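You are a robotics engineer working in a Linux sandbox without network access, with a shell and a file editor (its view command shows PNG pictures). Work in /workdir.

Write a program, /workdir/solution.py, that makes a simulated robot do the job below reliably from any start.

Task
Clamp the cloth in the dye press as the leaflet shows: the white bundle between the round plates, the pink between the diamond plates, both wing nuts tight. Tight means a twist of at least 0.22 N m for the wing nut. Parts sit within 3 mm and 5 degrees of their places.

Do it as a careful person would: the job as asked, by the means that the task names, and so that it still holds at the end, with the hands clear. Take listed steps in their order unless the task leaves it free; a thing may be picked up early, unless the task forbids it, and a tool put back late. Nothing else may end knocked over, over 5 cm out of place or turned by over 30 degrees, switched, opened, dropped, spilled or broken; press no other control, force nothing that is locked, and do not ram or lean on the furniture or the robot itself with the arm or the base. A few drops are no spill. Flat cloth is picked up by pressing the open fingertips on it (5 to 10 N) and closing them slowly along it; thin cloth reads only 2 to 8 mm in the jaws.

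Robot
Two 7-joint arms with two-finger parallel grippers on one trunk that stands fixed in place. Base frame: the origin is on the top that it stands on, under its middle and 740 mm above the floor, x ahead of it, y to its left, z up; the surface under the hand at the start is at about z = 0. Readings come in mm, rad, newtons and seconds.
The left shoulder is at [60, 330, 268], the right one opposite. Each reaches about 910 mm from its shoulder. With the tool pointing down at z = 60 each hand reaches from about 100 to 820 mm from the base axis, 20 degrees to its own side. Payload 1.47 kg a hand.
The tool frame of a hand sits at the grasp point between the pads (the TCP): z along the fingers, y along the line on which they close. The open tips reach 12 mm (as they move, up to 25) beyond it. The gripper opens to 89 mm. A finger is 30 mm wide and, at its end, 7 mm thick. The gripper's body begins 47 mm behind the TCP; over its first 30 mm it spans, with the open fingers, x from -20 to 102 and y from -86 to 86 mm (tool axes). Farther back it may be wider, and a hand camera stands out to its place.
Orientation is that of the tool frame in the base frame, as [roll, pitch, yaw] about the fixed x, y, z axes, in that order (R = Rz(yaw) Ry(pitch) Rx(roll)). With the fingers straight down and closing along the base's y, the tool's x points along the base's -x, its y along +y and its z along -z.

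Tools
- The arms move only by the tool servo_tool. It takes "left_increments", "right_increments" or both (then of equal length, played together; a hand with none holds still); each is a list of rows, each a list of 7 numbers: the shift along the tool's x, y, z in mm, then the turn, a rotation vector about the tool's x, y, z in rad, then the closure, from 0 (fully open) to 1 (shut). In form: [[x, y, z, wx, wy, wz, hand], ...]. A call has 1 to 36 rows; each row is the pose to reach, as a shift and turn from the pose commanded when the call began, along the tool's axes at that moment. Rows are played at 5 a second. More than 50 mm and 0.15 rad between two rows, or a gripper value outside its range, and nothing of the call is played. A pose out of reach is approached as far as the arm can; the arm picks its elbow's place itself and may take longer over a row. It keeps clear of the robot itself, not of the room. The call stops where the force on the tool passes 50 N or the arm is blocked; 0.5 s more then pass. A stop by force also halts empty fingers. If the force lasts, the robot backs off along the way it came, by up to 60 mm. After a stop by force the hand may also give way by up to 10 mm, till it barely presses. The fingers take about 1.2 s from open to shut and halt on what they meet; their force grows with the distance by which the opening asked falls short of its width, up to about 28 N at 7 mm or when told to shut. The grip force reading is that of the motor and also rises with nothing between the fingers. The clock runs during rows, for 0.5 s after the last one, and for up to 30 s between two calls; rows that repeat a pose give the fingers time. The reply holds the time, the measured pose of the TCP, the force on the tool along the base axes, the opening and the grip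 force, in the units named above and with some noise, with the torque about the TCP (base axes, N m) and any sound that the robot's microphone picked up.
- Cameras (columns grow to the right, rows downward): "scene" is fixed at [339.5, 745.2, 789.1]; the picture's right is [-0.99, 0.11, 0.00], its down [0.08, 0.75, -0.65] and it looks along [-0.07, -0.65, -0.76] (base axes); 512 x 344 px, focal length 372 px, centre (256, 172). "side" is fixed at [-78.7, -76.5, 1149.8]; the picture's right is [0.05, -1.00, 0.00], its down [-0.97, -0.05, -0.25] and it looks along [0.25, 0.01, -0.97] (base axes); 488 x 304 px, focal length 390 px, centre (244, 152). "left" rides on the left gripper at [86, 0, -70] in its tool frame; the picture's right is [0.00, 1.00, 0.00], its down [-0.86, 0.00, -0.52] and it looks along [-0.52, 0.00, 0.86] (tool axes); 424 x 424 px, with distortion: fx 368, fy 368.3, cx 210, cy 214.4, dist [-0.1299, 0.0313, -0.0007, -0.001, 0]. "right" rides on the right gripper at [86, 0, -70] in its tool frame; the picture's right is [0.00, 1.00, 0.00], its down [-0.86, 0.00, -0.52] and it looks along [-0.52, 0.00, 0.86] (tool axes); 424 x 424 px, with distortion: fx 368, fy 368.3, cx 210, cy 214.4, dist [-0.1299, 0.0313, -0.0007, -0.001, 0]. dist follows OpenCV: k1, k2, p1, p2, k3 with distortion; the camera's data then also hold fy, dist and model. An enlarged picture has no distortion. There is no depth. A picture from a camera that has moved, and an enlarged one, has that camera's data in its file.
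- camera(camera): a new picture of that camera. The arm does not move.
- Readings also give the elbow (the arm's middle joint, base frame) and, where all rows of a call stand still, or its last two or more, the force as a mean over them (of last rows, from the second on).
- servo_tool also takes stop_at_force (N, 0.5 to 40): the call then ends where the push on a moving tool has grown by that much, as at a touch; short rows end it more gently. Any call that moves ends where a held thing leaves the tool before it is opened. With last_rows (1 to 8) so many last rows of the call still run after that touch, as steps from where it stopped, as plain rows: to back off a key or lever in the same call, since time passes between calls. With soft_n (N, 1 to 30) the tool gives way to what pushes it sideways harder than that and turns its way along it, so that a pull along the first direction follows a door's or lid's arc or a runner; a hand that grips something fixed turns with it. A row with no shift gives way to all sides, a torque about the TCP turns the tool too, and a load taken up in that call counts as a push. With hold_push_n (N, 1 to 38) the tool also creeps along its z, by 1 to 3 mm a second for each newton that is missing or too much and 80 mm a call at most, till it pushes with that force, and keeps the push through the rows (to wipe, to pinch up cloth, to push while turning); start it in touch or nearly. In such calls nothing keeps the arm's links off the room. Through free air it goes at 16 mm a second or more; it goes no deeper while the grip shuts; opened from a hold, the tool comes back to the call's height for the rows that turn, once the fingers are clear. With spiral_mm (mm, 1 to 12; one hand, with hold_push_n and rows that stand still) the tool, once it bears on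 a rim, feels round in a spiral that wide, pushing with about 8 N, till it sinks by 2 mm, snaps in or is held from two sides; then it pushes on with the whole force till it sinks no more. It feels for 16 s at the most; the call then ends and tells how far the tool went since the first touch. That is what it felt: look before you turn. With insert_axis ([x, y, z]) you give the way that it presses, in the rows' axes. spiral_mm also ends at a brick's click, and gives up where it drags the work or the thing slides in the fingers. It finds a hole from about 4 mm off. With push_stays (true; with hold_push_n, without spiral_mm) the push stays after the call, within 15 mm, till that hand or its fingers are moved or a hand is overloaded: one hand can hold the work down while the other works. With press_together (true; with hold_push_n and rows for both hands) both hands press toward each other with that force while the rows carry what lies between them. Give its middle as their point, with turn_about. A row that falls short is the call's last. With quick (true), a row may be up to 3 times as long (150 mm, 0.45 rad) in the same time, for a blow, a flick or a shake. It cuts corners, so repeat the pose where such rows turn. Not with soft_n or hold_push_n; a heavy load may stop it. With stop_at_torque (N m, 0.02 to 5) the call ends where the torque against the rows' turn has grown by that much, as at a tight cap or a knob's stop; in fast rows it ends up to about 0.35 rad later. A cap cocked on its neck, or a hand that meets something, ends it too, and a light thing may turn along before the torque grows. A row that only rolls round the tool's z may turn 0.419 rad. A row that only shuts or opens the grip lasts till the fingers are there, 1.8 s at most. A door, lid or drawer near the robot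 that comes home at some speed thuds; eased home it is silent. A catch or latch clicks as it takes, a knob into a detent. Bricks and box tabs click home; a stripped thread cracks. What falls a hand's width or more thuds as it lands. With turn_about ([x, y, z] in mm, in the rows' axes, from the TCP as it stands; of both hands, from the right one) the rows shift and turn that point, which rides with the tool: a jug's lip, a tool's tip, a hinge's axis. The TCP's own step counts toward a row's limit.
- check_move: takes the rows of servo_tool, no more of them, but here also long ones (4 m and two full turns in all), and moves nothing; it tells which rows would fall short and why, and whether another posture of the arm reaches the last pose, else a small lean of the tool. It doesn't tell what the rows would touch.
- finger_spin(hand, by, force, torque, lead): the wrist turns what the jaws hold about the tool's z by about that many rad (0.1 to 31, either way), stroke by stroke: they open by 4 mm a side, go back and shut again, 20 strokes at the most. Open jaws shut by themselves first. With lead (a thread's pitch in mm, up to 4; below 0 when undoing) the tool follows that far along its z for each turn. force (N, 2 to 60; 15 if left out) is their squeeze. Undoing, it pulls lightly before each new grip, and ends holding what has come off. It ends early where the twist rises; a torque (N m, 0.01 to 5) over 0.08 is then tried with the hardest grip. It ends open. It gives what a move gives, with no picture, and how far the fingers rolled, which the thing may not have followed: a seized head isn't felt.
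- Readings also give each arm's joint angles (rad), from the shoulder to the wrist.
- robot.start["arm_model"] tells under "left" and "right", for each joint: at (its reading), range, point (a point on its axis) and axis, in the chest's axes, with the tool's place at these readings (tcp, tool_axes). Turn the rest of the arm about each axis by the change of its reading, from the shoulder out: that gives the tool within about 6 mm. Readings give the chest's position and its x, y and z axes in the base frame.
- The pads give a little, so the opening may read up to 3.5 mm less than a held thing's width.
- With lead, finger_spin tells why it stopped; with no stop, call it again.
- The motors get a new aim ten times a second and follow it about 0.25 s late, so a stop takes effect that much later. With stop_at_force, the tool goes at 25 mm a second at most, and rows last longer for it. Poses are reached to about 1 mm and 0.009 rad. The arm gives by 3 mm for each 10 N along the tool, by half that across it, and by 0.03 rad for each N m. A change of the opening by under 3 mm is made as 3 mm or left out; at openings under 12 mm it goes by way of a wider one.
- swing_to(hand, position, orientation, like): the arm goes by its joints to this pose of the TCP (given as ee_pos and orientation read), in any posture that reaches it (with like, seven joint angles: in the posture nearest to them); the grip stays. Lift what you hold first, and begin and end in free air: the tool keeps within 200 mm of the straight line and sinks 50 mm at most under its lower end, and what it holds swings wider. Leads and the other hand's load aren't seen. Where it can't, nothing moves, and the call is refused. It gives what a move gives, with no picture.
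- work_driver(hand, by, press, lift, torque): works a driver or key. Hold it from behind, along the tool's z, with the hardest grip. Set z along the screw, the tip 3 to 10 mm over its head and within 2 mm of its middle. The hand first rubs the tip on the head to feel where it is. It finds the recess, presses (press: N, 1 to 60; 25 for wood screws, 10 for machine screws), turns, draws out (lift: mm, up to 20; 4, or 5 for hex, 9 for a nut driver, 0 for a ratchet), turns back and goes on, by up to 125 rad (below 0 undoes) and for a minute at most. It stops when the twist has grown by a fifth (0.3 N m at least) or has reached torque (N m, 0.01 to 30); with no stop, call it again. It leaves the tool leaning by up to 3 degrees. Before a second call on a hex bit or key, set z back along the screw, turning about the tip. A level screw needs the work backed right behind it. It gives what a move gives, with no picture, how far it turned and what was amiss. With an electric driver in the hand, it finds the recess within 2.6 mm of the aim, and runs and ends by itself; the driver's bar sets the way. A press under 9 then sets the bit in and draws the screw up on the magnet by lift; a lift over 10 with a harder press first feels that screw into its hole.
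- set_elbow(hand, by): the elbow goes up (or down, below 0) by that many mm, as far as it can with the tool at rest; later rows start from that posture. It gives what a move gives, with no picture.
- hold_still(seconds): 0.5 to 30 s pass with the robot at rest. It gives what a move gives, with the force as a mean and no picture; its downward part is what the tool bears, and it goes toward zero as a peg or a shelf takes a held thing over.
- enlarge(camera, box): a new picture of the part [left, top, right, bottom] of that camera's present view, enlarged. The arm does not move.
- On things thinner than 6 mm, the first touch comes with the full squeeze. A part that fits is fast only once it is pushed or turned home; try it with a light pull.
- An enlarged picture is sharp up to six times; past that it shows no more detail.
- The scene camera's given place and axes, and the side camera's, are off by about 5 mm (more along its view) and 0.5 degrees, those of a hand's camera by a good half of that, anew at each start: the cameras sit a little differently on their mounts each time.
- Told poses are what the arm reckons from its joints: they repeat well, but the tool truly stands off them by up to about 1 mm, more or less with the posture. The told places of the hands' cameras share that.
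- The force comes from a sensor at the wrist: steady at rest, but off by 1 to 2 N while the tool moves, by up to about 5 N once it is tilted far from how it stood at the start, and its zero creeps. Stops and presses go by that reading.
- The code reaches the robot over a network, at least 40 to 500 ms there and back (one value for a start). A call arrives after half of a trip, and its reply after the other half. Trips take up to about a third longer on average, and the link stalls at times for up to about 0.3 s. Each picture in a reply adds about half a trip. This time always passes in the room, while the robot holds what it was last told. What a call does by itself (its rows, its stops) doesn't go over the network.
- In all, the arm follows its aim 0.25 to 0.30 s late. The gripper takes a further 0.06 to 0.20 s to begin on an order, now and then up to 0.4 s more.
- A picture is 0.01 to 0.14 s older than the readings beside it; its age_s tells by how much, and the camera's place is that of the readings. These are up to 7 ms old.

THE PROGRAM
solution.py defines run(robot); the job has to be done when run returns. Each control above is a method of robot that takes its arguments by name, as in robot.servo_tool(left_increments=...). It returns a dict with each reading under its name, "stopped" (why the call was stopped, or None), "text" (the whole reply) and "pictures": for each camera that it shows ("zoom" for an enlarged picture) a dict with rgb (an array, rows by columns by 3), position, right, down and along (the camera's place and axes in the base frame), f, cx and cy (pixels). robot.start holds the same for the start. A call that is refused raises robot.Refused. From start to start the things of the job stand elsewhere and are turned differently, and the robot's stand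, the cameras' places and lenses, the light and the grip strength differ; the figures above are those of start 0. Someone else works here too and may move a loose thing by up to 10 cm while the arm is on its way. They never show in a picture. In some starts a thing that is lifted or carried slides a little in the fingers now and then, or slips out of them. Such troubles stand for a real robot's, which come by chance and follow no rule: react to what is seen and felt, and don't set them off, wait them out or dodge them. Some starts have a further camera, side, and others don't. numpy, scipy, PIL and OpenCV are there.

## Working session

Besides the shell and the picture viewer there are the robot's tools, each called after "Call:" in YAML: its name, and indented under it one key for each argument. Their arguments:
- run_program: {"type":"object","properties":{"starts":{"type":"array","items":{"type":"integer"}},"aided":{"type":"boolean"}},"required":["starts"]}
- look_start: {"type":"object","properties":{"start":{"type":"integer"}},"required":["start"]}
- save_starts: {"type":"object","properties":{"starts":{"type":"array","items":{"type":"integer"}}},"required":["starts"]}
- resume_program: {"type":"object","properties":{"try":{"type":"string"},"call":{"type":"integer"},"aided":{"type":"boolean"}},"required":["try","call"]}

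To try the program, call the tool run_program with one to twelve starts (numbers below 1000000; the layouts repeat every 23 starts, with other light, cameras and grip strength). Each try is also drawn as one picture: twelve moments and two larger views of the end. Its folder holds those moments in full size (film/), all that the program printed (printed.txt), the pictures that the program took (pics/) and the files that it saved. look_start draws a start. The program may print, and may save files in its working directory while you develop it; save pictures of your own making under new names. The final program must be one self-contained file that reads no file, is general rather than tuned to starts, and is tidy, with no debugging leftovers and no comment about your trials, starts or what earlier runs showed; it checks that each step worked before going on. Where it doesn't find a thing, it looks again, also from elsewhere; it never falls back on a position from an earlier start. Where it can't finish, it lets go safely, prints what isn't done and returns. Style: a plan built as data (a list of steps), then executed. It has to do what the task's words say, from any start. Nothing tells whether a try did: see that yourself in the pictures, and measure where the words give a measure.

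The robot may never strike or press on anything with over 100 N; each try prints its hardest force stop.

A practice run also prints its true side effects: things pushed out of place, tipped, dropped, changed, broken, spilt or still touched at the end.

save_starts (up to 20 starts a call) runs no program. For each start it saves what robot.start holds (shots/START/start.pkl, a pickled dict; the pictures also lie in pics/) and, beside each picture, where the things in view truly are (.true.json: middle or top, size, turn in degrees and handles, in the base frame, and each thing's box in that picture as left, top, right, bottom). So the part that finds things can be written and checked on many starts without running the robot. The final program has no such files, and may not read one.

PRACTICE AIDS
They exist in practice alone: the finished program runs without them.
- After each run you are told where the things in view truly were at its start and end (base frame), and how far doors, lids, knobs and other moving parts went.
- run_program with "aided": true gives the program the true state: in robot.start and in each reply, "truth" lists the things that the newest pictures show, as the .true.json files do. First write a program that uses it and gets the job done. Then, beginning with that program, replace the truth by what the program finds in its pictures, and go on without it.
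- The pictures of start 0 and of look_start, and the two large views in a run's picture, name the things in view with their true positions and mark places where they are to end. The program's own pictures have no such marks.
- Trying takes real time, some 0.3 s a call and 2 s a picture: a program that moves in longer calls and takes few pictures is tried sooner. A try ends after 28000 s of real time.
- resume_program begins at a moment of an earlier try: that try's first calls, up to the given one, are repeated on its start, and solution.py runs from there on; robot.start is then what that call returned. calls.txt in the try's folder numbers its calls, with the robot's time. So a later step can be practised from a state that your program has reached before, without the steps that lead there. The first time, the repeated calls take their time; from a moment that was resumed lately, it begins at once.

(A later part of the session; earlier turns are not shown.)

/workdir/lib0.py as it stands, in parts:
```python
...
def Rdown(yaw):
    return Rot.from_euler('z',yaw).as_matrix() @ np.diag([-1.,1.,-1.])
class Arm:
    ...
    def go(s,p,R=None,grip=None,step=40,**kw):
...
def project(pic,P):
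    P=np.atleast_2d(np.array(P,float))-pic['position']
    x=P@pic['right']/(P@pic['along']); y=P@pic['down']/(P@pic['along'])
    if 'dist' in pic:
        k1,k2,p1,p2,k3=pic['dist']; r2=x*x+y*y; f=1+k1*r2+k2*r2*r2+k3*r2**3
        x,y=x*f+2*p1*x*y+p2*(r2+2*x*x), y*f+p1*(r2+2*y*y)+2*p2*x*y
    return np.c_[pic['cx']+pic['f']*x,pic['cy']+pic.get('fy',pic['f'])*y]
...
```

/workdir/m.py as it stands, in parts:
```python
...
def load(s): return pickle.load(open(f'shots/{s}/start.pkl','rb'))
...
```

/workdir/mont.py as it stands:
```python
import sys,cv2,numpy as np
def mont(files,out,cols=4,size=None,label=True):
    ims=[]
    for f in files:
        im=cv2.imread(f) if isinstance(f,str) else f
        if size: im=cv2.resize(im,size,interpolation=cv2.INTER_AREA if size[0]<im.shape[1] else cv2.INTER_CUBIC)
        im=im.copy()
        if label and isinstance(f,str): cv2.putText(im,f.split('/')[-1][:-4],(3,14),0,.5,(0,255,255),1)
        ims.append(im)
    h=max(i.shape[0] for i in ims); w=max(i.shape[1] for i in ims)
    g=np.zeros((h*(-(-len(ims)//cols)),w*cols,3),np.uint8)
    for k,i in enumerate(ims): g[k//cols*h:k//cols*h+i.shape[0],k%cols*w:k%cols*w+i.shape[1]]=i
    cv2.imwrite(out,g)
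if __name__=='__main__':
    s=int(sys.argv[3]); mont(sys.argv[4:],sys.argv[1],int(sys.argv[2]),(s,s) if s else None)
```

```bash
cd /workdir/runs/005_start7; grep -v "^go" printed.txt | cut -c1-420; grep "^go" printed.txt | sed -n '1,12p' | cut -c1-250;  python3 ../../mont.py ../../my/a.png 3 560 g0.png g0z.png g1.png g2.png g3.png g0f.png
```

```text
TOUCH 0 88.9 0.9 [400.0, 280.1, 12.3] [0.0, -0.2, 0.1]
TOUCH 0.15 76.0 0.6 [400.0, 280.2, 17.0] [-0.1, 0.2, 0.6]
TOUCH 0.3 61.9 0.4 [400.1, 279.3, 20.7] [0.0, -0.1, 0.3]
TOUCH 0.45 48.6 0.2 [399.5, 279.7, 22.9] [-0.1, -0.4, 0.8]
TOUCH 0.6 36.1 0.0 [400.1, 280.1, 24.4] [0.1, -0.4, 0.1]
TOUCH 0.75 22.0 0.1 [399.6, 280.4, 24.9] [-0.1, -0.2, 0.1]
TOUCH 0.9 8.0 0.0 [400.1, 279.6, 25.0] [-0.1, -0.3, 0.2]
TOUCH 1 0.0 22.2 [400.1, 280.0, 24.1] [0.1, -0.2, 0.4]
TILT 0 44.8 [399.8, 280.2, 23.6] [0.2, -0.2, 0.0] [0.04, 0.04, 0.0]
TILT -0.2 44.8 [400.2, 279.8, 25.9] [-0.2, -0.4, 0.3] [0.06, -0.04, 0.01]
TILT -0.4 44.8 [399.6, 279.9, 27.8] [-0.1, -0.7, 0.2] [0.11, -0.01, 0.05]
TILT -0.6 44.8 [400.0, 280.4, 28.1] [-0.5, -1.0, 0.5] [0.12, -0.03, 0.09]
TILT -0.8 44.8 [399.6, 280.0, 27.7] [-0.6, -1.5, 0.4] [0.16, -0.04, 0.16]
TILT 0.2 44.8 [399.9, 280.0, 25.9] [-0.2, 0.2, 0.0] [-0.02, -0.05, 0.0]
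TILT 0.4 44.8 [399.7, 279.9, 27.5] [-0.2, 0.4, -0.1] [-0.02, -0.03, 0.01]
{'stopped': None, 'text': "left hand would fall short: row 1 (row 1: the arm would meet the robot's body; short by 65.0 mm and 0.0 rad; no clear posture reaches the last pose from here)", 'left hand would fall short': "row 1 (row 1: the arm would meet the robot's body; short by 65.0 mm and 0.0 rad; no clear posture reaches the last pose from here)", 'truth': [{'name': 'dye press base', 'centre': [222.0, 207.0, 59.0],
left hand would fall short: row 2 (row 2: the arm would meet the robot's body; short by 72.0 mm and 0.0 rad; another posture of the arm reaches the last pose)
left hand would fall short: row 2 (row 2: the arm would meet the robot's body; short by 0.0 mm and 1.065 rad; another posture of the arm reaches the last pose)
every row is in reach
go right [ 300 -150  300] -> [300.0, -150.2, 299.4] None [] 1.25
go right [ 300 -130  270] -> [299.6, -132.9, 276.9] None [] 2.34
go left [330 130 200] -> [329.3, 130.0, 199.8] None [] 2.07
go left [300 130 200] -> [299.6, 130.0, 200.2] None [] 2.07
go left [300 130 200] -> [299.7, 129.9, 200.4] None [] 1.13
go left [300 130 200] -> [299.7, 129.9, 200.3] None [] 1.19
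go left [400 270 200] -> [400.0, 270.1, 199.9] None [] 1.97
go left [400 280  50] -> [399.9, 279.8, 50.1] None [] 1.04
go left [400 280  34] -> [399.6, 279.6, 34.2] None [] 1.06
go left [400 280   5] -> [400.1, 280.2, 12.3] stopped in row 24 (left hand): the force on the tool changed by as much as was asked; the commanded pose now lies on the row's line, as far along as the tool got [] 3.33
go left [400 280  34] -> [399.0, 279.5, 33.0] None [] 0.79
go left [400 280  34] -> [399.0, 279.4, 34.0] None [] 0.98
```

View /workdir/my/a.png

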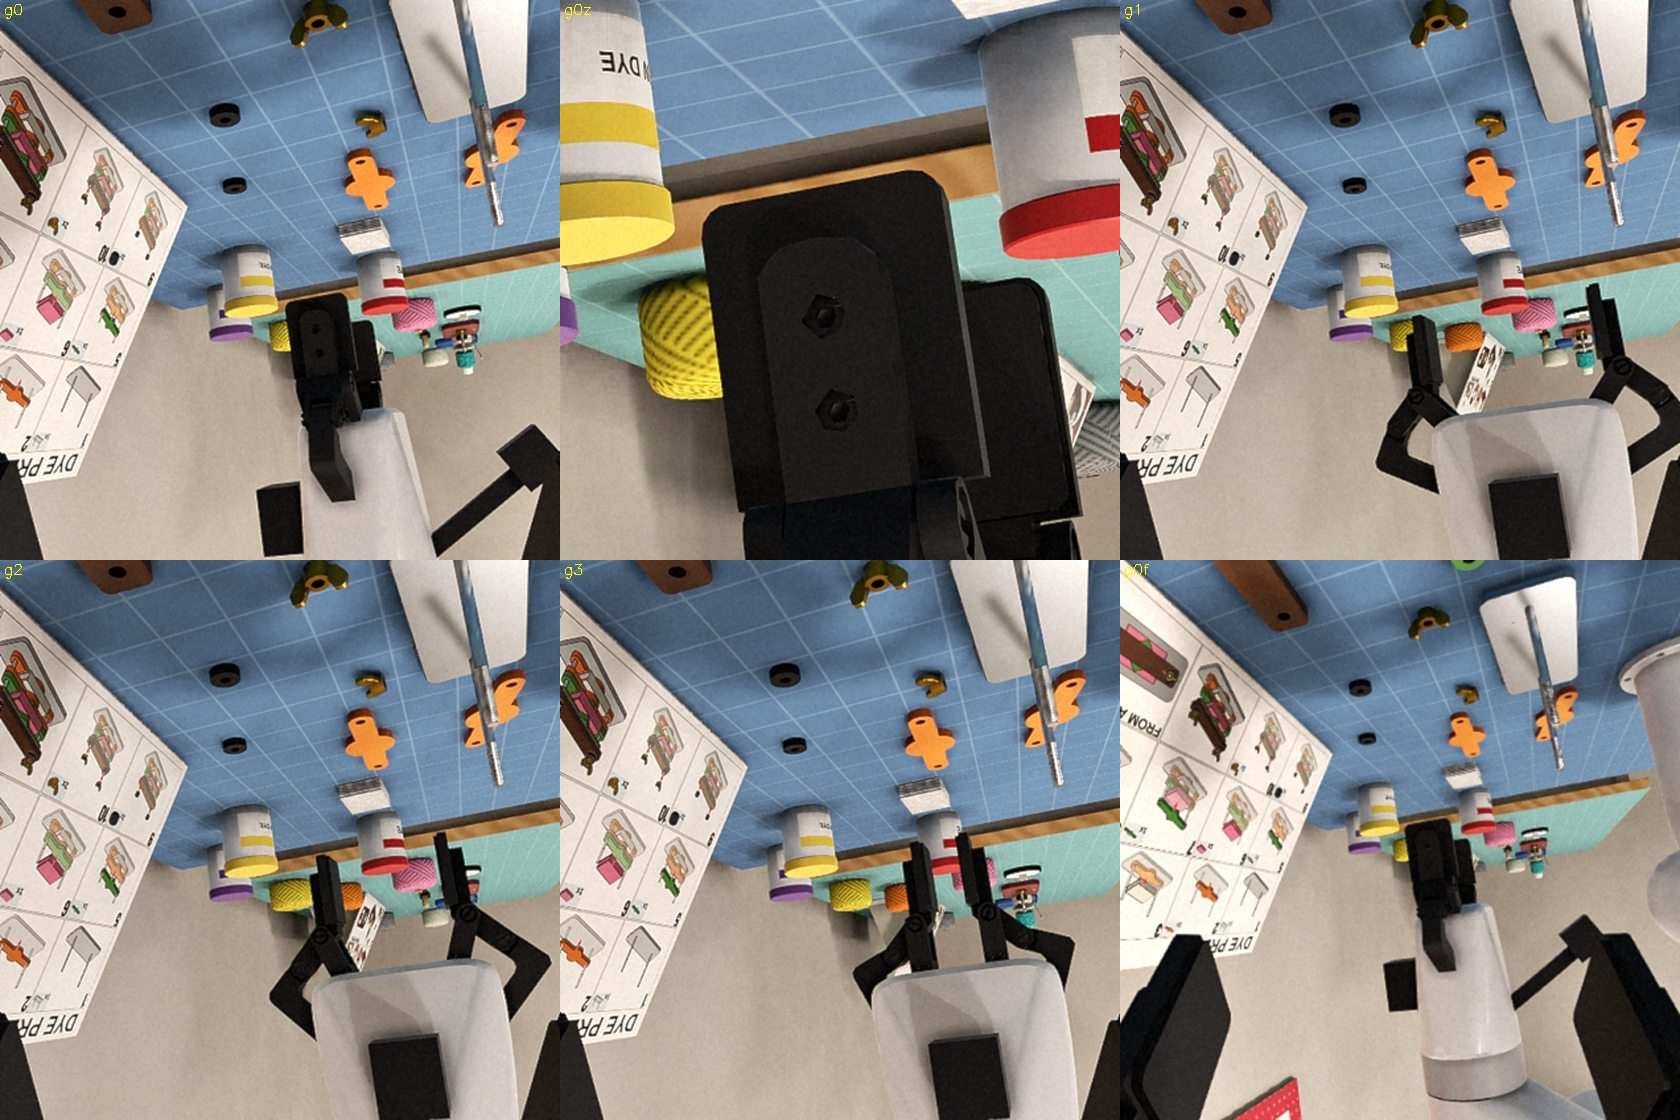

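```bash
cd /workdir && cat > meas.py <<'E'
from lib0 import *
from mont import mont
def ld(p): return pickle.load(open(p+'.pkl','rb'))
def rect(pic,o,a,b,ra,rb,s,grid=10):
    A,B=np.meshgrid(np.arange(ra[0],ra[1],1/s),np.arange(rb[0],rb[1],1/s))
    P=np.array(o,float)+A.reshape(-1,1)*np.array(a,float)+B.reshape(-1,1)*np.array(b,float)
    uv=(project(pic,P)-.5).astype(np.float32).reshape(*A.shape,2)
    im=cv2.remap(pic['rgb'][...,::-1],uv[...,0],uv[...,1],cv2.INTER_CUBIC).copy()
    ov=im.copy()
    for x in range(int(np.ceil(ra[0]/grid))*grid,int(ra[1]),grid):
        cv2.line(ov,(int((x-ra[0])*s),0),(int((x-ra[0])*s),9999),(0,255,0),1); cv2.putText(im,str(x),(int((x-ra[0])*s)+1,10),0,.35,(0,0,255))
    for y in range(int(np.ceil(rb[0]/grid))*grid,int(rb[1]),grid):
        cv2.line(ov,(0,int((y-rb[0])*s)),(9999,int((y-rb[0])*s)),(0,255,0),1); cv2.putText(im,str(y),(0,int((y-rb[0])*s)-1),0,.35,(0,0,255))
    return cv2.addWeighted(im,.75,ov,.25,0)
if __name__=='__main__':
    d='runs/005_start7/'; e='runs/004_start7/'
    c,s=np.cos(np.radians(100)),np.sin(np.radians(100))
    c2,s2=np.cos(np.radians(13)),np.sin(np.radians(13))
    mont([rect(ld(d+'g0f'),[329.3,130,199.8],[-1,0,0],[0,0,-1],(-80,130),(-180,30),2.6,20),
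      rect(ld(d+'g2'),[299.7,130,200.4],[1,0,0],[0,0,-1],(-105,105),(-180,30),2.6,20),
      rect(ld(e+'c_z0'),[300,284,9.8],[c,s,0],[s,-c,0],(-26,26),(-26,26),10.5,5),
      rect(ld(e+'d_z0'),[312,123,12],[c2,s2,0],[s2,-c2,0],(-26,26),(-26,26),10.5,5),
      rect(ld(e+'h_z0'),[321,420,9],[0,1,0],[1,0,0],(-5,85),(-45,45),6,10),
      rect(ld(e+'h_z0'),[321,420,9],[0,1,0],[1,0,0],(-85,5),(-45,45),6,10)],'my/a.png',3)
E
python3 meas.py
```

```text
(no output)
```

View /workdir/my/a.png

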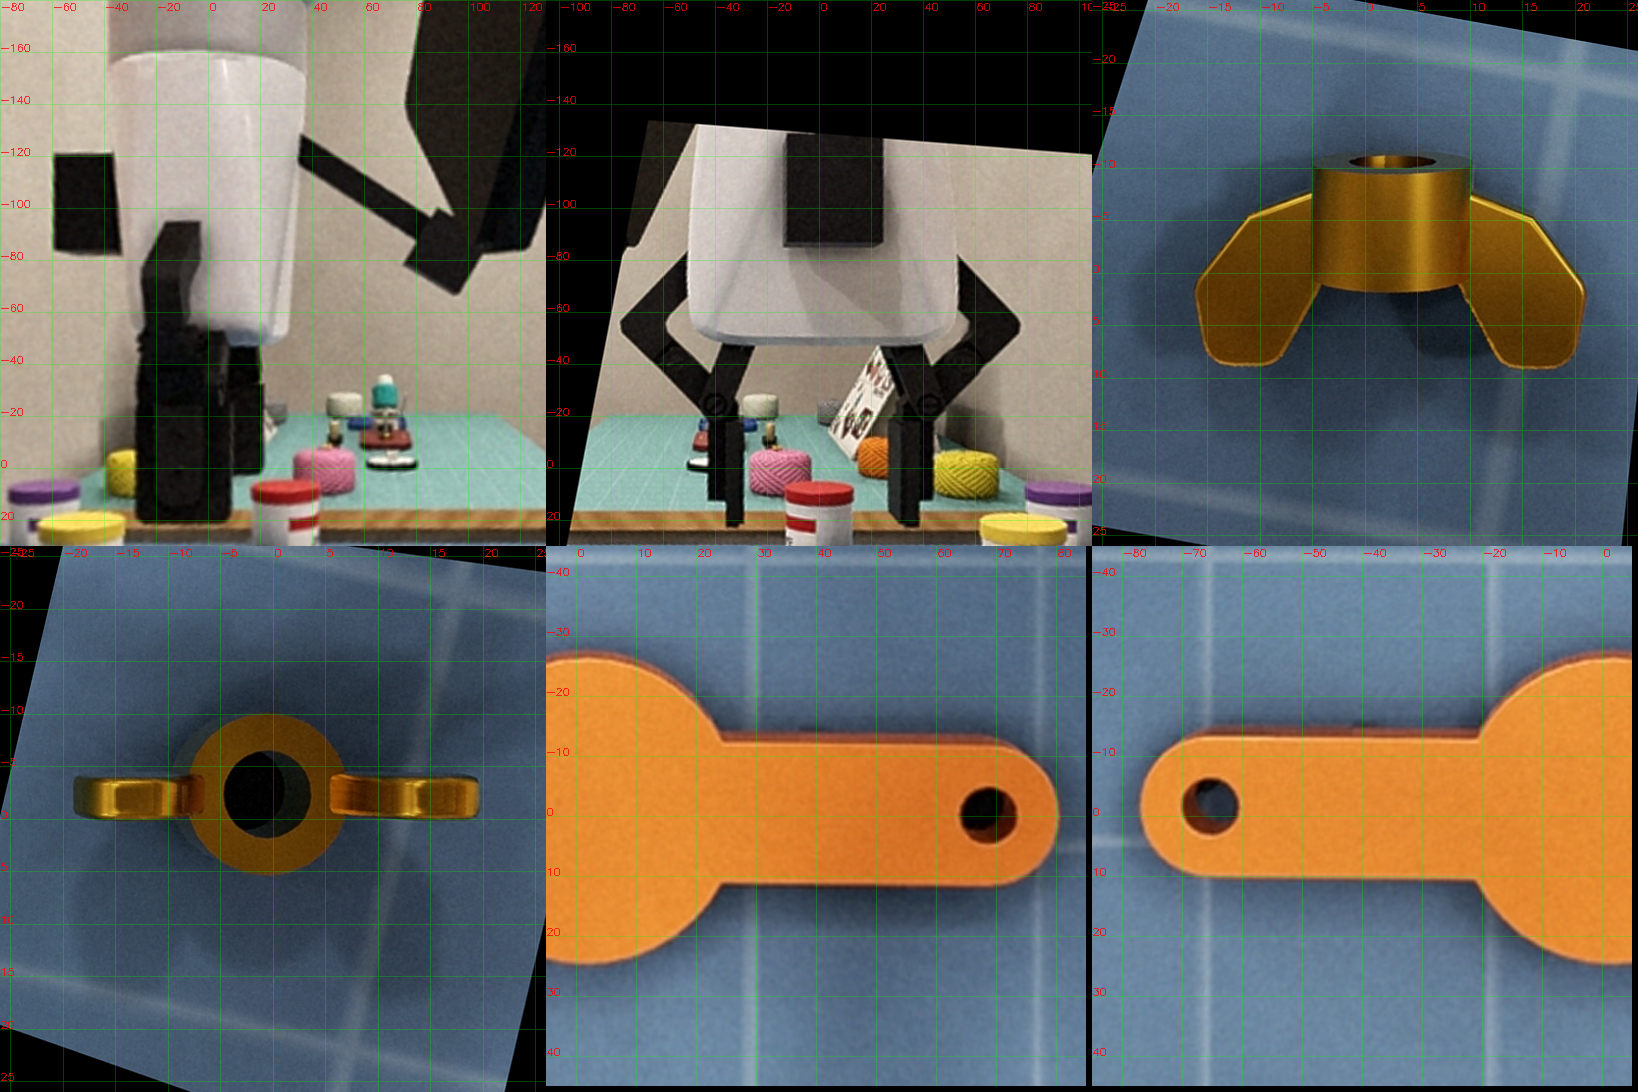

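```bash
cd /workdir
cat > cal0.py <<'E'
from meas import *
from scipy.optimize import least_squares
from scipy import ndimage as ndi
e='runs/004_start7/'
tcp=dict(a=[249.5,207.2,249.7],b=[249.5,207.7,160.4],c=[354.4,290.3,80.1],d=[366.4,123.2,80.4],e=[311.3,160.2,70.2],f=[309.6,320.4,70.1],g=[214.5,369.2,80],h=[339.7,420.4,200.2],i=[370.4,594.3,130.1])
def rays(pic,uv):
    K=np.array([[pic['f'],0,pic['cx']],[0,pic.get('fy',pic['f']),pic['cy']],[0,0,1]])
    xy=cv2.undistortPointsIter(uv.reshape(-1,1,2).astype(float),K,np.array(pic.get('dist',[0]*5),float),None,None,(3,20,1e-6)).reshape(-1,2)
    return np.c_[xy,np.ones(len(xy))]
def ridges(pic,s=1.5):
    rgb=pic['rgb'].astype(np.float32)+4
    l=np.log(ndi.gaussian_filter(rgb,(2,2,0)))
    mat=ndi.binary_erosion((l[...,2]-l[...,0]>.15)&(rgb[...,2]>45),iterations=5)
    g=np.log(rgb[...,:2].mean(2))
    D=lambda o: ndi.gaussian_filter(g,s,order=o,truncate=6)
    gx,gy,xx,xy,yy=D((0,1)),D((1,0)),D((0,2)),D((1,1)),D((2,0))
    lam=(xx+yy)/2-np.hypot((xx-yy)/2,xy); l2=(xx+yy)-lam; th=.5*np.arctan2(2*xy,xx-yy)+np.pi/2
    nx,ny=np.cos(th),np.sin(th); t=-(gx*nx+gy*ny)/np.minimum(lam,-1e-9)
    ok=mat&(lam*s*s<-.03)&(abs(t)<.55)&(abs(l2)<-.3*lam)
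    v,u=np.nonzero(ok)
    return np.c_[u+(t*nx)[ok],v+(t*ny)[ok]]+.5
V=[]
for k in tcp:
    p=ld(e+k); Rc=np.c_[p['right'],p['down'],p['along']]
    print(k,np.round(Rc.T@(tcp[k]-p['position']),2),p['age_s'],p['f'],p['fy'],p['cx'],p['cy'],p['dist'])
    uv=ridges(p); V.append((k,p['position'],Rc,rays(p,uv)))
for k in ['a_z0','h_z0','i_z0']:
    p=ld(e+k); Rc=np.c_[p['right'],p['down'],p['along']]
    uv=ridges(p,2.5); V.append((k,p['position'],Rc,rays(p,uv)))
def res(x,V,split=False):
    out=[]
    for k,c,Rc,d in V:
        c=c+Rc@x[:3]; d=(d*[1+x[10],1+x[10],1])@(Rc@Rot.from_rotvec(x[3:6]/100).as_matrix()).T
        P=(c-d*(c[2]/d[:,2:]))[:,:2]-[300,300]
        a=x[9]/100; P=P@np.array([[np.cos(a),-np.sin(a)],[np.sin(a),np.cos(a)]])-x[6:8]
        r=(P+x[8]/2)%x[8]-x[8]/2
        out.append(np.where(abs(r[:,0])<abs(r[:,1]),r[:,0],r[:,1]) if not split else r)
    return out
x=np.zeros(11);x[8]=50
for (k,*_),r in zip(V,res(x,V,True)): print(k,len(r),np.round(np.angle(np.exp(2j*np.pi*r/50).mean(0))*50/2/np.pi,2))
x[6:8]=np.angle(np.exp(2j*np.pi*np.vstack(res(x,V,True))/50).mean(0))*50/2/np.pi
for w in (1e4,1):
  s=least_squares(lambda x:np.r_[np.concatenate(res(x,V[:9])),np.full(1000,x[10]*w)],x,loss='cauchy',f_scale=.5)
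  print(np.round(s.x,4))
  for (k,*_),r in zip(V,res(s.x,V,True)):
    a=r[abs(r[:,0])<1.5,0];b=r[abs(r[:,1])<1.5,1]; print(k,np.round([np.median(a),np.median(b),1.48*np.median(abs(a-np.median(a))),1.48*np.median(abs(b-np.median(b)))],2))
for v in V:
    q=least_squares(lambda y:res(np.r_[y,s.x[6:10],0],[v])[0],s.x[:6],loss='cauchy',f_scale=.3); print(v[0],np.round(q.x,2),np.round(1.48*np.median(abs(q.fun)),3))
E
python3 cal0.py
```

```text
a [ -1.03  38.34 105.23] 0.023 368.0 368.3 210.0 214.4 [-0.1299  0.0313 -0.0007 -0.001   0.    ]
b [ -0.39  38.44 104.56] 0.032 368.0 368.3 210.0 214.4 [-0.1299  0.0313 -0.0007 -0.001   0.    ]
c [ -0.76  38.57 104.6 ] 0.03 368.0 368.3 210.0 214.4 [-0.1299  0.0313 -0.0007 -0.001   0.    ]
d [ -0.81  38.45 104.78] 0.017 368.0 368.3 210.0 214.4 [-0.1299  0.0313 -0.0007 -0.001   0.    ]
e [  0.82  38.36 105.03] 0.044 368.0 368.3 210.0 214.4 [-0.1299  0.0313 -0.0007 -0.001   0.    ]
f [  1.04  38.07 104.97] 0.021 368.0 368.3 210.0 214.4 [-0.1299  0.0313 -0.0007 -0.001   0.    ]
g [  0.47  39.16 105.14] 0.032 368.0 368.3 210.0 214.4 [-0.1299  0.0313 -0.0007 -0.001   0.    ]
h [ -0.53  38.83 105.02] 0.028 368.0 368.3 210.0 214.4 [-0.1299  0.0313 -0.0007 -0.001   0.    ]
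i [ -0.83  38.87 104.71] 0.033 368.0 368.3 210.0 214.4 [-0.1299  0.0313 -0.0007 -0.001   0.    ]
a 3438 [-23.74   1.44]
b 3100 [-23.94   1.14]
c 2960 [-23.34   0.8 ]
d 2762 [-23.2    0.06]
e 2467 [-21.79   1.41]
f 2840 [-21.39   1.28]
g 2458 [-20.83   0.69]
h 4111 [-23.58   0.17]
i 3185 [-23.17  -0.3 ]
a_z0 2728 [-23.16   1.64]
h_z0 2705 [-22.29   0.49]
i_z0 1658 [-21.92   0.21]
[ -0.2805   0.437   -3.6117  -0.1625  -0.2317  -0.416  -22.0677  -0.2063
  49.9064  -0.2155  -0.    ]
a [-0.21  0.09  0.25  0.29]
b [ 0.13 -0.08  0.23  0.19]
c [-0.22  0.12  0.32  0.2 ]
d [ 0.11 -0.02  0.26  0.16]
e [0.16 0.12 0.13 0.2 ]
f [-0.11 -0.03  0.11  0.1 ]
g [-0.08 -0.06  0.14  0.17]
h [ 0.07 -0.05  0.2   0.18]
i [ 0.08 -0.02  0.13  0.12]
a_z0 [-0.07 -0.03  0.22  0.34]
h_z0 [ 0.02 -0.1   0.08  0.14]
i_z0 [ 0.06 -0.01  0.07  0.15]
[-2.68300e-01  3.51800e-01 -4.17340e+00 -2.08400e-01 -2.27100e-01
 -4.18900e-01 -2.20330e+01 -1.81300e-01  4.99021e+01 -2.14400e-01
 -2.60000e-03]
a [-0.13  0.07  0.26  0.26]
b [ 0.12 -0.09  0.23  0.19]
c [-0.25  0.1   0.22  0.16]
d [ 0.1  -0.03  0.2   0.13]
e [0.16 0.1  0.12 0.17]
f [-0.12 -0.02  0.16  0.12]
g [-0.07 -0.06  0.16  0.24]
h [ 0.11 -0.05  0.17  0.15]
i [0.08 0.   0.13 0.12]
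a_z0 [ 0.02 -0.03  0.22  0.29]
h_z0 [ 0.07 -0.1   0.08  0.12]
i_z0 [0.06 0.01 0.08 0.16]
a [ 0.49 -0.13 -3.21 -0.36 -0.44 -0.4 ] 0.218
b [ 0.16 -0.11 -3.42 -0.32 -0.34 -0.39] 0.199
c [-0.21  0.44 -3.96 -0.27 -0.31 -0.4 ] 0.086
d [ 0.25  0.06 -4.17 -0.33 -0.49 -0.54] 0.096
e [-0.68  0.26 -3.83 -0.28 -0.11 -0.38] 0.103
f [-0.22  0.19 -3.46 -0.26 -0.19 -0.38] 0.088
g [-0.07  0.38 -3.42 -0.15 -0.28 -0.37] 0.122
h [-0.03  0.35 -3.31 -0.17 -0.28 -0.49] 0.133
i [-0.32  0.38 -3.55 -0.17 -0.21 -0.44] 0.12
a_z0 [ 0.38 -1.01 -2.61 -0.56 -0.41 -0.38] 0.182
h_z0 [-0.13  0.01 -3.42 -0.29 -0.23 -0.47] 0.079
i_z0 [-0.48  0.09 -3.13 -0.29 -0.13 -0.39] 0.086
```

```bash
cd /workdir && sed -i "s/^        print('go'.*/        log('go',s.side,np.round(p,1),'->',s.last[s.side+'_ee_pos'],s.last[s.side+'_joint angles'],s.last[s.side+'_ft_force'],s.last[s.side+'_finger_gap'],s.last['stopped'],s.last[s.side+\" joints allow a turn about the tool's z of\"])/" lib0.py && cat >> lib0.py <<'E'
def log(*a):
    with open('log.txt','a') as f: print(*a,file=f)
Ry=lambda a: Rot.from_euler('y',a).as_matrix()
E
cat lib0.py > solution.py; cat >> solution.py <<'E'
def run(robot):
    L=Arm(robot,'left');R=Arm(robot,'right')
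    D=[]
    def shot(A,zoom=False):
        r0=A.last
        r=robot.hold_still(seconds=0.5)
        c=robot.camera(camera=A.side)
        z=robot.enlarge(camera=A.side,box=[150,120,270,240])['pictures']['zoom'] if zoom else None
        D.append((A.side,r0[A.side+'_ee_pos'],r0[A.side+'_orientation'],r[A.side+'_ee_pos'],r[A.side+'_orientation'],r[A.side+'_joint angles'],c['pictures'][A.side],z))
        log(list(c))
    R.go([300,-450,300]); shot(R)
    for p,y in [([350,150,220],0),([350,150,220],1),([350,150,220],2),([350,150,220],3),([350,150,120],3),([350,150,220],4),([350,150,220],2.5),([300,450,200],2.5),([300,450,200],1.2),([300,-200,200],1.2),([300,-200,200],0),([300,-200,110],0)]:
        L.go(p,Rdown(y)); shot(L,y in(0,3))
    pickle.dump(D,open('D.pkl','wb'))
    L.go([300,-100,200]);L.go([300,0,200],Rdown(1.57)); L.go([158,-34,200],Rdown(3.124),grip=.41)
    for dx in (0,6,-6,12,-12):
        L.go([158+dx,-34,70]); r=L.go([158+dx,-34,25],step=2,stop_at_force=3); log('CLEAR',dx,r['left_ee_pos'],r['left_moment'],r['left_ft_force']); L.go([158+dx,-34,70])
    L.go([158,-34,70],grip=0);L.go([158,-34,200],grip=0); L.go([158,30,200],grip=1); L.go([158,30,27],grip=1)
    r=L.go([158,5,27],step=1,stop_at_force=25); log('PUSH',r['text'])
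    L.go([158,30,27]); L.go([158,30,200]); L.go([300,200,200],Rdown(2.0),grip=.4)
    for p,y in [([160,230,150],1.64),([160,230,30],1.64),([160,230,150],1.64),([123,249,150],2.2),([123,249,40],2.2),([123,249,150],2.2),([25,197,150],1.3),([25,197,40],1.3),([25,197,150],1.3),([200,200,200],2),([300,330,200],2)]:
        r=L.go(p,Rdown(y)); log(r['left_elbow'],r['left_orientation'],[k for k in r if 'short' in k])
E
```

```text
(no output)
```

Call:
run_program:
  starts: [0]
  aided: true

```text
start 0: the program ran to its end; ended at 128 s after 81 calls; force stops 0; side effects: none; picture: runs/006_start0/film.png
truly, at the start (base frame, mm): dye press base middle [158.0, -34.0, 59.0], turned -1.0 degrees; round plate middle [160.0, 230.0, 5.0], turned -86.0 degrees; white cloth bundle middle [367.0, 402.0, 9.0], turned 84.0 degrees; round plate middle [325.0, 234.0, 5.0], turned -106.0 degrees; diamond plate middle [183.0, -239.0, 5.0], turned -118.0 degrees; pink cloth bundle middle [241.0, -487.0, 9.0], turned 155.0 degrees; diamond plate middle [318.0, -196.0, 5.0], turned -84.0 degrees; clamp bar middle [414.0, -95.0, 6.0], turned 95.0 degrees; thick washer middle [387.0, -259.0, 4.0], turned -83.0 degrees; thick washer middle [130.0, -115.0, 4.0], turned 117.0 degrees; wing nut middle [345.0, 73.0, 10.0], turned 13.0 degrees; wing nut middle [233.0, 87.0, 8.0], turned 45.0 degrees; leaflet middle [595.0, 24.0, 133.0], turned -89.0 degrees; sealed dye tub middle [515.0, 380.0, 42.0], turned -101.0 degrees; sealed dye tub middle [515.0, -380.0, 42.0], turned -74.0 degrees; sealed dye tub middle [355.0, -550.0, 42.0], turned -83.0 degrees
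truly, at the end (base frame, mm): dye press base middle [158.0, -44.0, 59.0], turned 0.0 degrees; round plate middle [160.0, 230.0, 5.0], turned -86.0 degrees; white cloth bundle middle [367.0, 402.0, 9.0], turned 84.0 degrees; round plate middle [325.0, 234.0, 5.0], turned -106.0 degrees; diamond plate middle [183.0, -239.0, 5.0], turned -118.0 degrees; pink cloth bundle middle [241.0, -487.0, 9.0], turned 155.0 degrees; diamond plate middle [318.0, -196.0, 5.0], turned -84.0 degrees; clamp bar middle [414.0, -95.0, 6.0], turned 95.0 degrees; thick washer middle [387.0, -259.0, 4.0], turned -83.0 degrees; thick washer middle [130.0, -115.0, 4.0], turned 117.0 degrees; wing nut middle [345.0, 73.0, 10.0], turned 13.0 degrees; wing nut middle [233.0, 87.0, 8.0], turned 45.0 degrees; sealed dye tub middle [355.0, -550.0, 42.0], turned -83.0 degrees; sealed dye tub middle [515.0, -380.0, 42.0], turned -74.0 degrees; sealed dye tub middle [515.0, 380.0, 42.0], turned -101.0 degrees; sealed dye tub middle [605.0, -550.0, 42.0], turned -65.0 degrees
```

```bash
cd /workdir && cut -c1-210 runs/006_start0/log.txt | grep -v "^\['stopped" | sed 's/stopped in row/STOP/; s/the force on the tool changed.*//' | grep -v "^right_\|^chest"; grep -m1 "^\['stopped" runs/006_start0/log.txt
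```

```text
go right [ 300 -450  300] -> [300.1, -449.7, 300.0] [0.895, -1.244, -0.716, 2.379, -0.7, 1.836, -2.733] [-0.1, -0.2, 0.2] 88.8 None [6.283, -1.047]
go left [350 150 220] -> [350.0, 150.2, 219.8] [0.716, -0.436, -0.145, 2.482, -0.072, 1.091, -2.525] [0.4, 0.2, 0.3] 88.8 None [1.571, -6.283]
go left [350 150 220] -> [350.0, 149.9, 219.6] [0.543, -0.428, 0.01, 2.48, 0.005, 1.089, -1.59] [-0.1, -0.1, 0.0] 88.8 None [1.571, -5.411]
go left [350 150 220] -> [350.0, 150.0, 220.0] [0.37, -0.435, 0.166, 2.478, 0.08, 1.094, -0.66] [0.3, -0.3, 0.0] 88.8 None [3.491, -4.363]
go left [350 150 220] -> [349.8, 149.9, 219.4] [0.195, -0.454, 0.323, 2.48, 0.161, 1.1, 0.272] [0.2, -0.3, -0.2] 88.8 None [4.538, -3.316]
go left [350 150 120] -> [350.3, 150.3, 120.6] [0.188, -0.278, 0.372, 2.649, 0.152, 0.759, 0.291] [0.0, -0.3, 0.5] 88.8 None [3.491, -3.491]
go left [350 150 220] -> [350.0, 149.9, 220.4] [0.031, -0.485, 0.469, 2.475, 0.237, 1.119, 1.204] [-0.3, -0.4, -0.1] 88.8 None [5.411, -2.443]
go left [350 150 220] -> [350.1, 150.1, 219.9] [0.316, -0.442, 0.218, 2.482, 0.101, 1.093, -0.18] [-0.1, -0.1, 0.2] 88.8 None [4.014, -3.84]
go left [300 450 200] -> [299.3, 450.5, 200.1] [-0.047, -0.763, -0.375, 2.719, -0.278, 1.161, -0.855] [0.0, -0.2, 0.0] 88.8 None [3.142, -5.411]
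go left [300 450 200] -> [299.9, 449.9, 199.1] [0.253, -0.869, -0.623, 2.698, -0.483, 1.246, -1.958] [0.2, -0.2, 0.1] 88.8 None [1.92, -6.283]
go left [ 300 -200  200] -> [299.6, -200.1, 199.6] [0.913, 0.415, 0.284, 1.592, -0.122, 1.155, -0.716] [0.0, -0.1, -0.3] 88.8 None [2.443, -4.014]
go left [ 300 -200  200] -> [300.4, -199.2, 200.0] [0.752, 0.435, 0.48, 1.6, -0.213, 1.157, -1.861] [-0.2, -0.4, -0.9] 88.8 None [1.571, -5.236]
go left [ 300 -200  110] -> [300.2, -199.7, 110.4] [0.792, 0.532, 0.419, 1.717, -0.255, 0.946, -1.831] [0.1, 0.0, 0.5] 88.8 None [1.571, -5.585]
go left [ 300 -100  200] -> [299.5, -99.3, 198.9] [0.602, 0.11, 0.475, 2.011, -0.056, 1.031, -2.035] [0.0, -0.2, -1.0] 88.8 None [1.047, -5.061]
go left [300   0 200] -> [299.9, 0.3, 199.9] [0.504, -0.194, 0.419, 2.316, 0.094, 1.0, -0.707] [-0.1, -0.2, 0.3] 88.8 None [2.443, -4.363]
go left [158 -34 200] -> [157.9, -33.8, 199.9] [0.452, -0.403, 0.794, 2.402, 0.323, 1.054, 1.025] [0.2, -0.2, -0.4] 52.8 None [4.363, -2.618]
go left [158 -34  70] -> [157.6, -34.4, 70.1] [0.311, -0.017, 1.0, 2.573, 0.03, 0.581, 1.267] [-0.4, 0.0, 0.1] 52.8 None [4.189, -1.745]
go left [158 -34  25] -> [158.0, -35.3, 34.9] [0.37, 0.166, 0.899, 2.576, -0.286, 0.478, 1.499] [-0.1, -1.1, 2.1] 43.2 STOP 21 (left hand): 
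CLEAR 0 [158.0, -35.3, 34.9] [-0.04, 0.01, -0.02] [-0.1, -1.1, 2.1]
go left [158 -34  70] -> [158.5, -32.3, 68.2] [0.288, -0.023, 1.023, 2.583, 0.033, 0.569, 1.262] [0.2, -0.2, -0.1] 52.0 None [4.189, -1.745]
go left [164 -34  70] -> [163.9, -32.1, 68.3] [0.279, -0.014, 1.014, 2.578, 0.021, 0.572, 1.257] [-0.2, -0.1, -0.1] 52.0 None [4.189, -1.745]
go left [164 -34  25] -> [163.7, -33.0, 33.5] [0.344, 0.171, 0.908, 2.58, -0.298, 0.475, 1.492] [0.0, -0.2, 0.6] 52.0 STOP 20 (left hand): 
CLEAR 6 [163.7, -33.0, 33.5] [0.01, 0.02, 0.01] [0.0, -0.2, 0.6]
go left [164 -34  70] -> [164.3, -33.4, 70.4] [0.257, -0.019, 1.038, 2.573, 0.028, 0.578, 1.251] [0.0, -0.2, 0.2] 52.0 None [4.189, -1.745]
go left [152 -34  70] -> [151.9, -33.0, 70.4] [0.279, -0.04, 1.051, 2.585, 0.061, 0.578, 1.258] [0.0, 0.0, 0.0] 52.0 None [4.189, -2.443]
go left [152 -34  25] -> [152.3, -33.2, 41.0] [0.312, 0.131, 0.979, 2.59, -0.236, 0.489, 1.477] [-0.1, -0.3, 0.5] 52.0 STOP 17 (left hand): 
CLEAR -6 [152.3, -33.2, 41.0] [0.05, -0.09, 0.01] [-0.1, -0.3, 0.5]
go left [152 -34  70] -> [151.6, -34.4, 69.5] [0.255, -0.028, 1.075, 2.581, 0.045, 0.574, 1.272] [0.1, -0.1, -0.4] 52.0 None [4.189, -2.443]
go left [170 -34  70] -> [170.0, -34.3, 69.7] [0.229, 0.003, 1.047, 2.562, -0.003, 0.578, 1.26] [-0.1, -0.4, 0.0] 52.0 None [4.189, -1.745]
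go left [170 -34  25] -> [169.4, -34.8, 33.7] [0.316, 0.188, 0.92, 2.566, -0.328, 0.482, 1.499] [0.1, -0.3, 0.1] 52.0 STOP 21 (left hand): 
CLEAR 12 [169.4, -34.8, 33.7] [0.03, 0.03, 0.0] [0.1, -0.3, 0.1]
go left [170 -34  70] -> [170.5, -33.5, 69.4] [0.208, -0.003, 1.07, 2.566, 0.003, 0.576, 1.255] [0.0, -0.3, -0.1] 52.0 None [4.189, -1.745]
go left [146 -34  70] -> [146.6, -33.2, 69.4] [0.248, -0.045, 1.098, 2.588, 0.072, 0.574, 1.265] [0.2, -0.3, -0.3] 52.0 None [4.363, -2.443]
go left [146 -34  25] -> [147.6, -34.1, 43.8] [0.276, 0.122, 1.03, 2.592, -0.223, 0.496, 1.482] [1.4, 0.1, 1.3] 52.0 STOP 16 (left hand): 
CLEAR -12 [147.6, -34.1, 43.8] [0.01, -0.05, 0.03] [1.4, 0.1, 1.3]
go left [146 -34  70] -> [144.6, -33.7, 69.8] [0.223, -0.049, 1.129, 2.588, 0.082, 0.576, 1.262] [0.4, -0.5, -0.2] 52.0 None [4.363, -2.443]
go left [158 -34  70] -> [156.6, -33.6, 69.7] [0.204, -0.03, 1.112, 2.58, 0.047, 0.576, 1.257] [0.1, -0.6, -0.2] 88.8 None [4.189, -2.443]
go left [158 -34 200] -> [157.4, -33.9, 199.9] [0.377, -0.442, 0.857, 2.403, 0.377, 1.066, 0.977] [-0.1, -0.5, -0.1] 88.8 None [4.363, -2.618]
go left [158  30 200] -> [157.0, 30.6, 199.7] [0.487, -0.668, 0.689, 2.581, 0.447, 1.147, 0.845] [-0.4, -0.6, -0.3] 34.0 None [5.411, -2.793]
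go left [158  30  27] -> [156.4, 30.8, 27.3] [0.187, -0.093, 1.119, 2.798, 0.222, 0.4, 1.082] [0.2, -0.2, -0.4] 0.0 None [4.189, -2.618]
go left [158   5  27] -> [156.8, 9.6, 26.0] [0.127, 0.049, 1.127, 2.726, -0.108, 0.408, 1.339] [0.5, 9.1, 4.1] 0.0 None [5.236, -1.745]
PUSH clock: 103.3
left_ee_pos: [156.8, 9.6, 26.0]
left_orientation: [-3.131, 0.004, -0.015]
left_ft_force: [0.5, 9.1, 4.1]
left_moment: [0.12, 0.03, -0.02]
left_finger_gap: 0.0
left_finger_force: 22.6
left_joint angles: [0.127, 0.049, 1.127, 2.726, -0.108, 0.408, 1.339]
left_elbow: [89.9, 278.0, 560.0]
left joints allow a turn about the tool's z of: [5.236, -1.745]
go left [158  30  27] -> [156.9, 30.4, 27.0] [0.152, -0.098, 1.157, 2.798, 0.239, 0.394, 1.068] [0.3, 0.3, -0.2] 0.0 None [4.189, -2.618]
go left [158  30 200] -> [157.4, 30.7, 200.1] [0.44, -0.686, 0.723, 2.574, 0.475, 1.164, 0.82] [-0.3, -0.4, -0.1] 0.0 None [5.411, -2.793]
go left [300 200 200] -> [299.3, 200.3, 199.7] [0.466, -0.682, 0.028, 2.71, 0.019, 1.121, -0.667] [-0.2, -0.4, -0.3] 53.2 None [3.665, -4.538]
go left [160 230 150] -> [159.8, 230.6, 149.9] [0.71, -1.454, 0.086, 3.124, 0.08, 1.468, -0.791] [0.1, -0.3, -0.2] 53.2 None [0.524, -2.443]
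[-158.8, 511.9, 354.1] [-3.136, 0.002, -1.503] []
go left [160 230  30] -> [159.7, 229.7, 98.6] [1.616, -2.014, -1.045, 3.163, -1.035, 2.004, 0.138] [0.1, -0.2, -0.4] 53.2 None [0.698, -1.92]
[118.1, 602.9, 166.2] [3.14, 0.0, -1.501] []
go left [160 230 150] -> [159.6, 229.2, 218.8] [1.888, -1.681, -0.524, 2.841, -0.562, 1.939, 0.229] [-0.1, -0.7, -0.3] 53.2 None [0.349, -1.745]
[178.0, 602.8, 280.9] [3.142, 0.0, -1.501] []
go left [123 249 150] -> [129.6, 245.0, 218.4] [0.656, -1.539, 0.115, 2.932, 0.117, 1.752, -0.367] [-0.1, -0.5, 0.0] 53.2 None [0.0, 0.0]
[-174.1, 503.1, 329.0] [3.14, 0.003, -1.047] []
go left [123 249  40] -> [129.6, 245.1, 218.2] [0.658, -1.538, 0.115, 2.932, 0.117, 1.751, -0.367] [0.2, -0.4, -0.2] 53.2 None [0.0, 0.0]
[-173.9, 503.0, 330.0] [3.14, 0.005, -1.047] []
go left [123 249 150] -> [130.2, 244.6, 328.9] [0.63, -1.304, 0.08, 2.555, 0.08, 1.892, -0.372] [-0.1, -0.1, -0.3] 53.2 None [4.712, -1.396]
[-160.1, 485.0, 396.0] [3.14, 0.003, -1.047] []
go left [ 25 197 150] -> [27.4, 203.2, 328.7] [1.047, -1.314, 0.258, 2.525, 0.265, 1.918, -0.747] [0.0, -0.2, -0.4] 53.2 None [3.84, -1.047]
[-87.1, 558.0, 391.2] [3.134, 0.005, -1.951] []
go left [ 25 197  40] -> [27.1, 202.8, 218.7] [1.236, -1.494, 0.319, 2.896, 0.326, 1.737, -0.635] [0.1, -0.4, -0.3] 53.2 None [0.175, 0.0]
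[-50.0, 597.1, 340.0] [3.133, 0.005, -1.948] []
go left [ 25 197 150] -> [28.0, 203.2, 329.0] [1.175, -1.286, 0.218, 2.532, 0.225, 1.888, -0.641] [0.2, -0.4, -0.7] 53.2 None [3.84, -1.222]
[-52.9, 571.9, 400.1] [3.133, 0.004, -1.948] []
go left [200 200 200] -> [201.2, 187.7, 378.5] [0.817, -0.908, -0.012, 2.304, -0.01, 1.749, -0.443] [0.1, 0.0, -0.5] 53.2 None [4.363, -4.712]
[-76.1, 474.9, 489.9] [-3.142, 0.003, -1.249] []
go left [300 330 200] -> [314.8, 306.7, 378.1] [0.771, -0.815, -0.379, 2.206, -0.276, 1.714, -0.784] [0.1, -0.6, -0.1] 53.2 None [3.665, -5.934]
[-55.0, 469.1, 504.0] [3.138, 0.004, -1.25] []
['stopped', 'text', 'taken', 'truth', 'pictures']
```

```bash
cd /workdir
cat > cal1.py <<'E'
exec(open('cal0.py').read().split('V=[]')[0])
src=open('cal0.py').read(); exec(src[src.index('def res'):src.index('x=np.zeros(11)')])
D=pickle.load(open('runs/006_start0/D.pkl','rb'))
VA=[];VB=[];ZA=[];ZB=[]
M0=None
for i,(side,p0,o0,p,o,q,pic,z) in enumerate(D):
    R=Rot.from_euler('xyz',o).as_matrix(); Rc=np.c_[pic['right'],pic['down'],pic['along']]
    print(side,p,np.round(np.array(p0)-p,1),np.round(R.T@(pic['position']-p),2),np.round(pic['position']-p-R@[86,0,-70],1),np.round(Rot.from_matrix(R.T@Rc).as_rotvec(),4))
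    if side=='left':
        if M0 is None: M0=R.T@Rc
        d=rays(pic,ridges(pic))
        VA.append((i,pic['position'],Rc,d)); VB.append((i,p+R@[86,0,-70],R@M0,d))
        if z:
            d=rays(z,ridges(z,4)); ZA.append((i,z['position'],np.c_[z['right'],z['down'],z['along']],d)); ZB.append((i,p+R@[86,0,-70],R@M0,d))
for V,Z in ((VA,ZA),(VB,ZB)):
  x=np.zeros(11);x[8]=50
  x[6:8]=np.angle(np.exp(2j*np.pi*np.vstack(res(x,V,True))/50).mean(0))*50/2/np.pi
  s=least_squares(lambda x:np.r_[np.concatenate(res(x,V)),np.full(1000,x[10]*1e4)],x,loss='cauchy',f_scale=.5)
  print(np.round(s.x,3).tolist(),s.cost)
  for (k,*_),r in zip(V+Z,res(s.x,V+Z,True)):
    a=r[abs(r[:,0])<1.5,0];b=r[abs(r[:,1])<1.5,1]; print(k,np.round([np.median(a),np.median(b),1.48*np.median(abs(a-np.median(a))),1.48*np.median(abs(b-np.median(b)))],2),end=' ')
  print()
E
python3 cal1.py
```

```text
right [301.1, -450.0, 300.1] [-1.   0.3 -0.1] [ 86.6   -0.57 -69.2 ] [-0.6 -0.6 -0.8] [-0.4264 -0.4268  1.5285]
left [350.1, 150.3, 219.7] [-0.1 -0.1  0.1] [ 85.2    0.99 -69.9 ] [ 0.8  1.  -0.1] [-0.4254 -0.4278  1.529 ]
left [349.9, 150.0, 219.6] [ 0.1 -0.1  0. ] [ 84.78  -0.57 -69.8 ] [ 1.1  0.7 -0.2] [-0.4247 -0.4262  1.5287]
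left [350.0, 150.0, 220.0] [0. 0. 0.] [ 85.96  -1.48 -69.8 ] [ 1.3  0.6 -0.2] [-0.4252 -0.4243  1.5279]
left [349.8, 150.1, 219.6] [ 0.  -0.2 -0.2] [ 87.54  -1.01 -69.6 ] [ 1.7  0.8 -0.4] [-0.4259 -0.4257  1.5292]
left [349.7, 150.1, 120.0] [0.6 0.2 0.6] [ 87.24  -0.97 -69.5 ] [ 1.4  0.8 -0.5] [-0.4259 -0.4256  1.5292]
left [350.3, 150.3, 220.3] [-0.3 -0.4  0.1] [ 87.44   0.32 -69.68] [ 1.2  0.9 -0.3] [-0.4265 -0.4241  1.5282]
left [350.1, 150.2, 220.0] [ 0.  -0.1 -0.1] [ 86.5   -1.14 -69.62] [ 1.1  0.6 -0.4] [-0.4258 -0.4243  1.5297]
left [299.5, 449.8, 199.6] [-0.2  0.7  0.5] [ 86.6   -1.34 -69.82] [ 1.3  0.7 -0.2] [-0.426  -0.4247  1.5297]
left [299.9, 450.1, 199.2] [ 0.  -0.2 -0.1] [ 85.06  -0.81 -70.06] [1.1 0.6 0.1] [-0.4253 -0.4261  1.5281]
left [300.2, -199.2, 200.0] [-0.6 -0.9 -0.4] [ 85.47  -0.97 -69.63] [ 1.1  0.1 -0.4] [-0.4249 -0.4276  1.529 ]
left [299.9, -199.4, 200.3] [ 0.5  0.2 -0.3] [ 85.     0.69 -69.8 ] [ 1.   0.7 -0.2] [-0.4253 -0.4274  1.5286]
left [300.0, -199.4, 110.0] [ 0.2 -0.3  0.4] [ 85.3    0.89 -70.  ] [0.7 0.9 0. ] [-0.4249 -0.4276  1.5286]
[-1.287, 1.169, -6.278, -0.36, -0.326, -0.468, -19.491, -0.498, 50.003, 0.035, -0.0] 1797.5456042573028
1 [-0.12  0.03  0.11  0.18] 2 [-0.03  0.05  0.13  0.14] 3 [-0.15 -0.06  0.11  0.19] 4 [0.06 0.14 0.14 0.13] 5 [-0.08  0.11  0.14  0.11] 6 [ 0.01 -0.12  0.1   0.16] 7 [-0.18 -0.04  0.15  0.16] 8 [0.14 0.06 0.24 0.19] 9 [ 0.06 -0.03  0.1   0.14] 10 [ 0.13 -0.1   0.1   0.16] 11 [0.04 0.02 0.17 0.19] 12 [-0.14  0.1   0.24  0.2 ] 1 [-0.09 -0.05  0.06  0.07] 4 [0.12 0.09 0.04 0.07] 5 [-0.05  0.14  0.08  0.02] 11 [0.05 0.14 0.04 0.04] 12 [-0.26  0.01  0.03  0.02] 
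[-1.302, 0.999, -6.032, -0.201, -0.172, -0.422, -20.773, -1.101, 49.974, -0.01, -0.0] 1867.38246809761
1 [-0.14  0.13  0.13  0.18] 2 [-0.12 -0.01  0.13  0.16] 3 [0.03 0.12 0.17 0.18] 4 [-0.05 -0.14  0.11  0.12] 5 [-0.   -0.11  0.08  0.08] 6 [-0.18 -0.15  0.18  0.24] 7 [0.16 0.21 0.11 0.18] 8 [0.22 0.14 0.2  0.17] 9 [-0.04 -0.12  0.13  0.19] 10 [-0.13 -0.07  0.15  0.15] 11 [0.07 0.12 0.11 0.12] 12 [ 0.21 -0.1   0.07  0.06] 1 [-0.14  0.07  0.11  0.09] 4 [-0.01 -0.15  0.01  0.1 ] 5 [ 0.01 -0.08  0.02  0.03] 11 [0.06 0.17 0.03 0.05] 12 [ 0.18 -0.14  0.03  0.02] 
```

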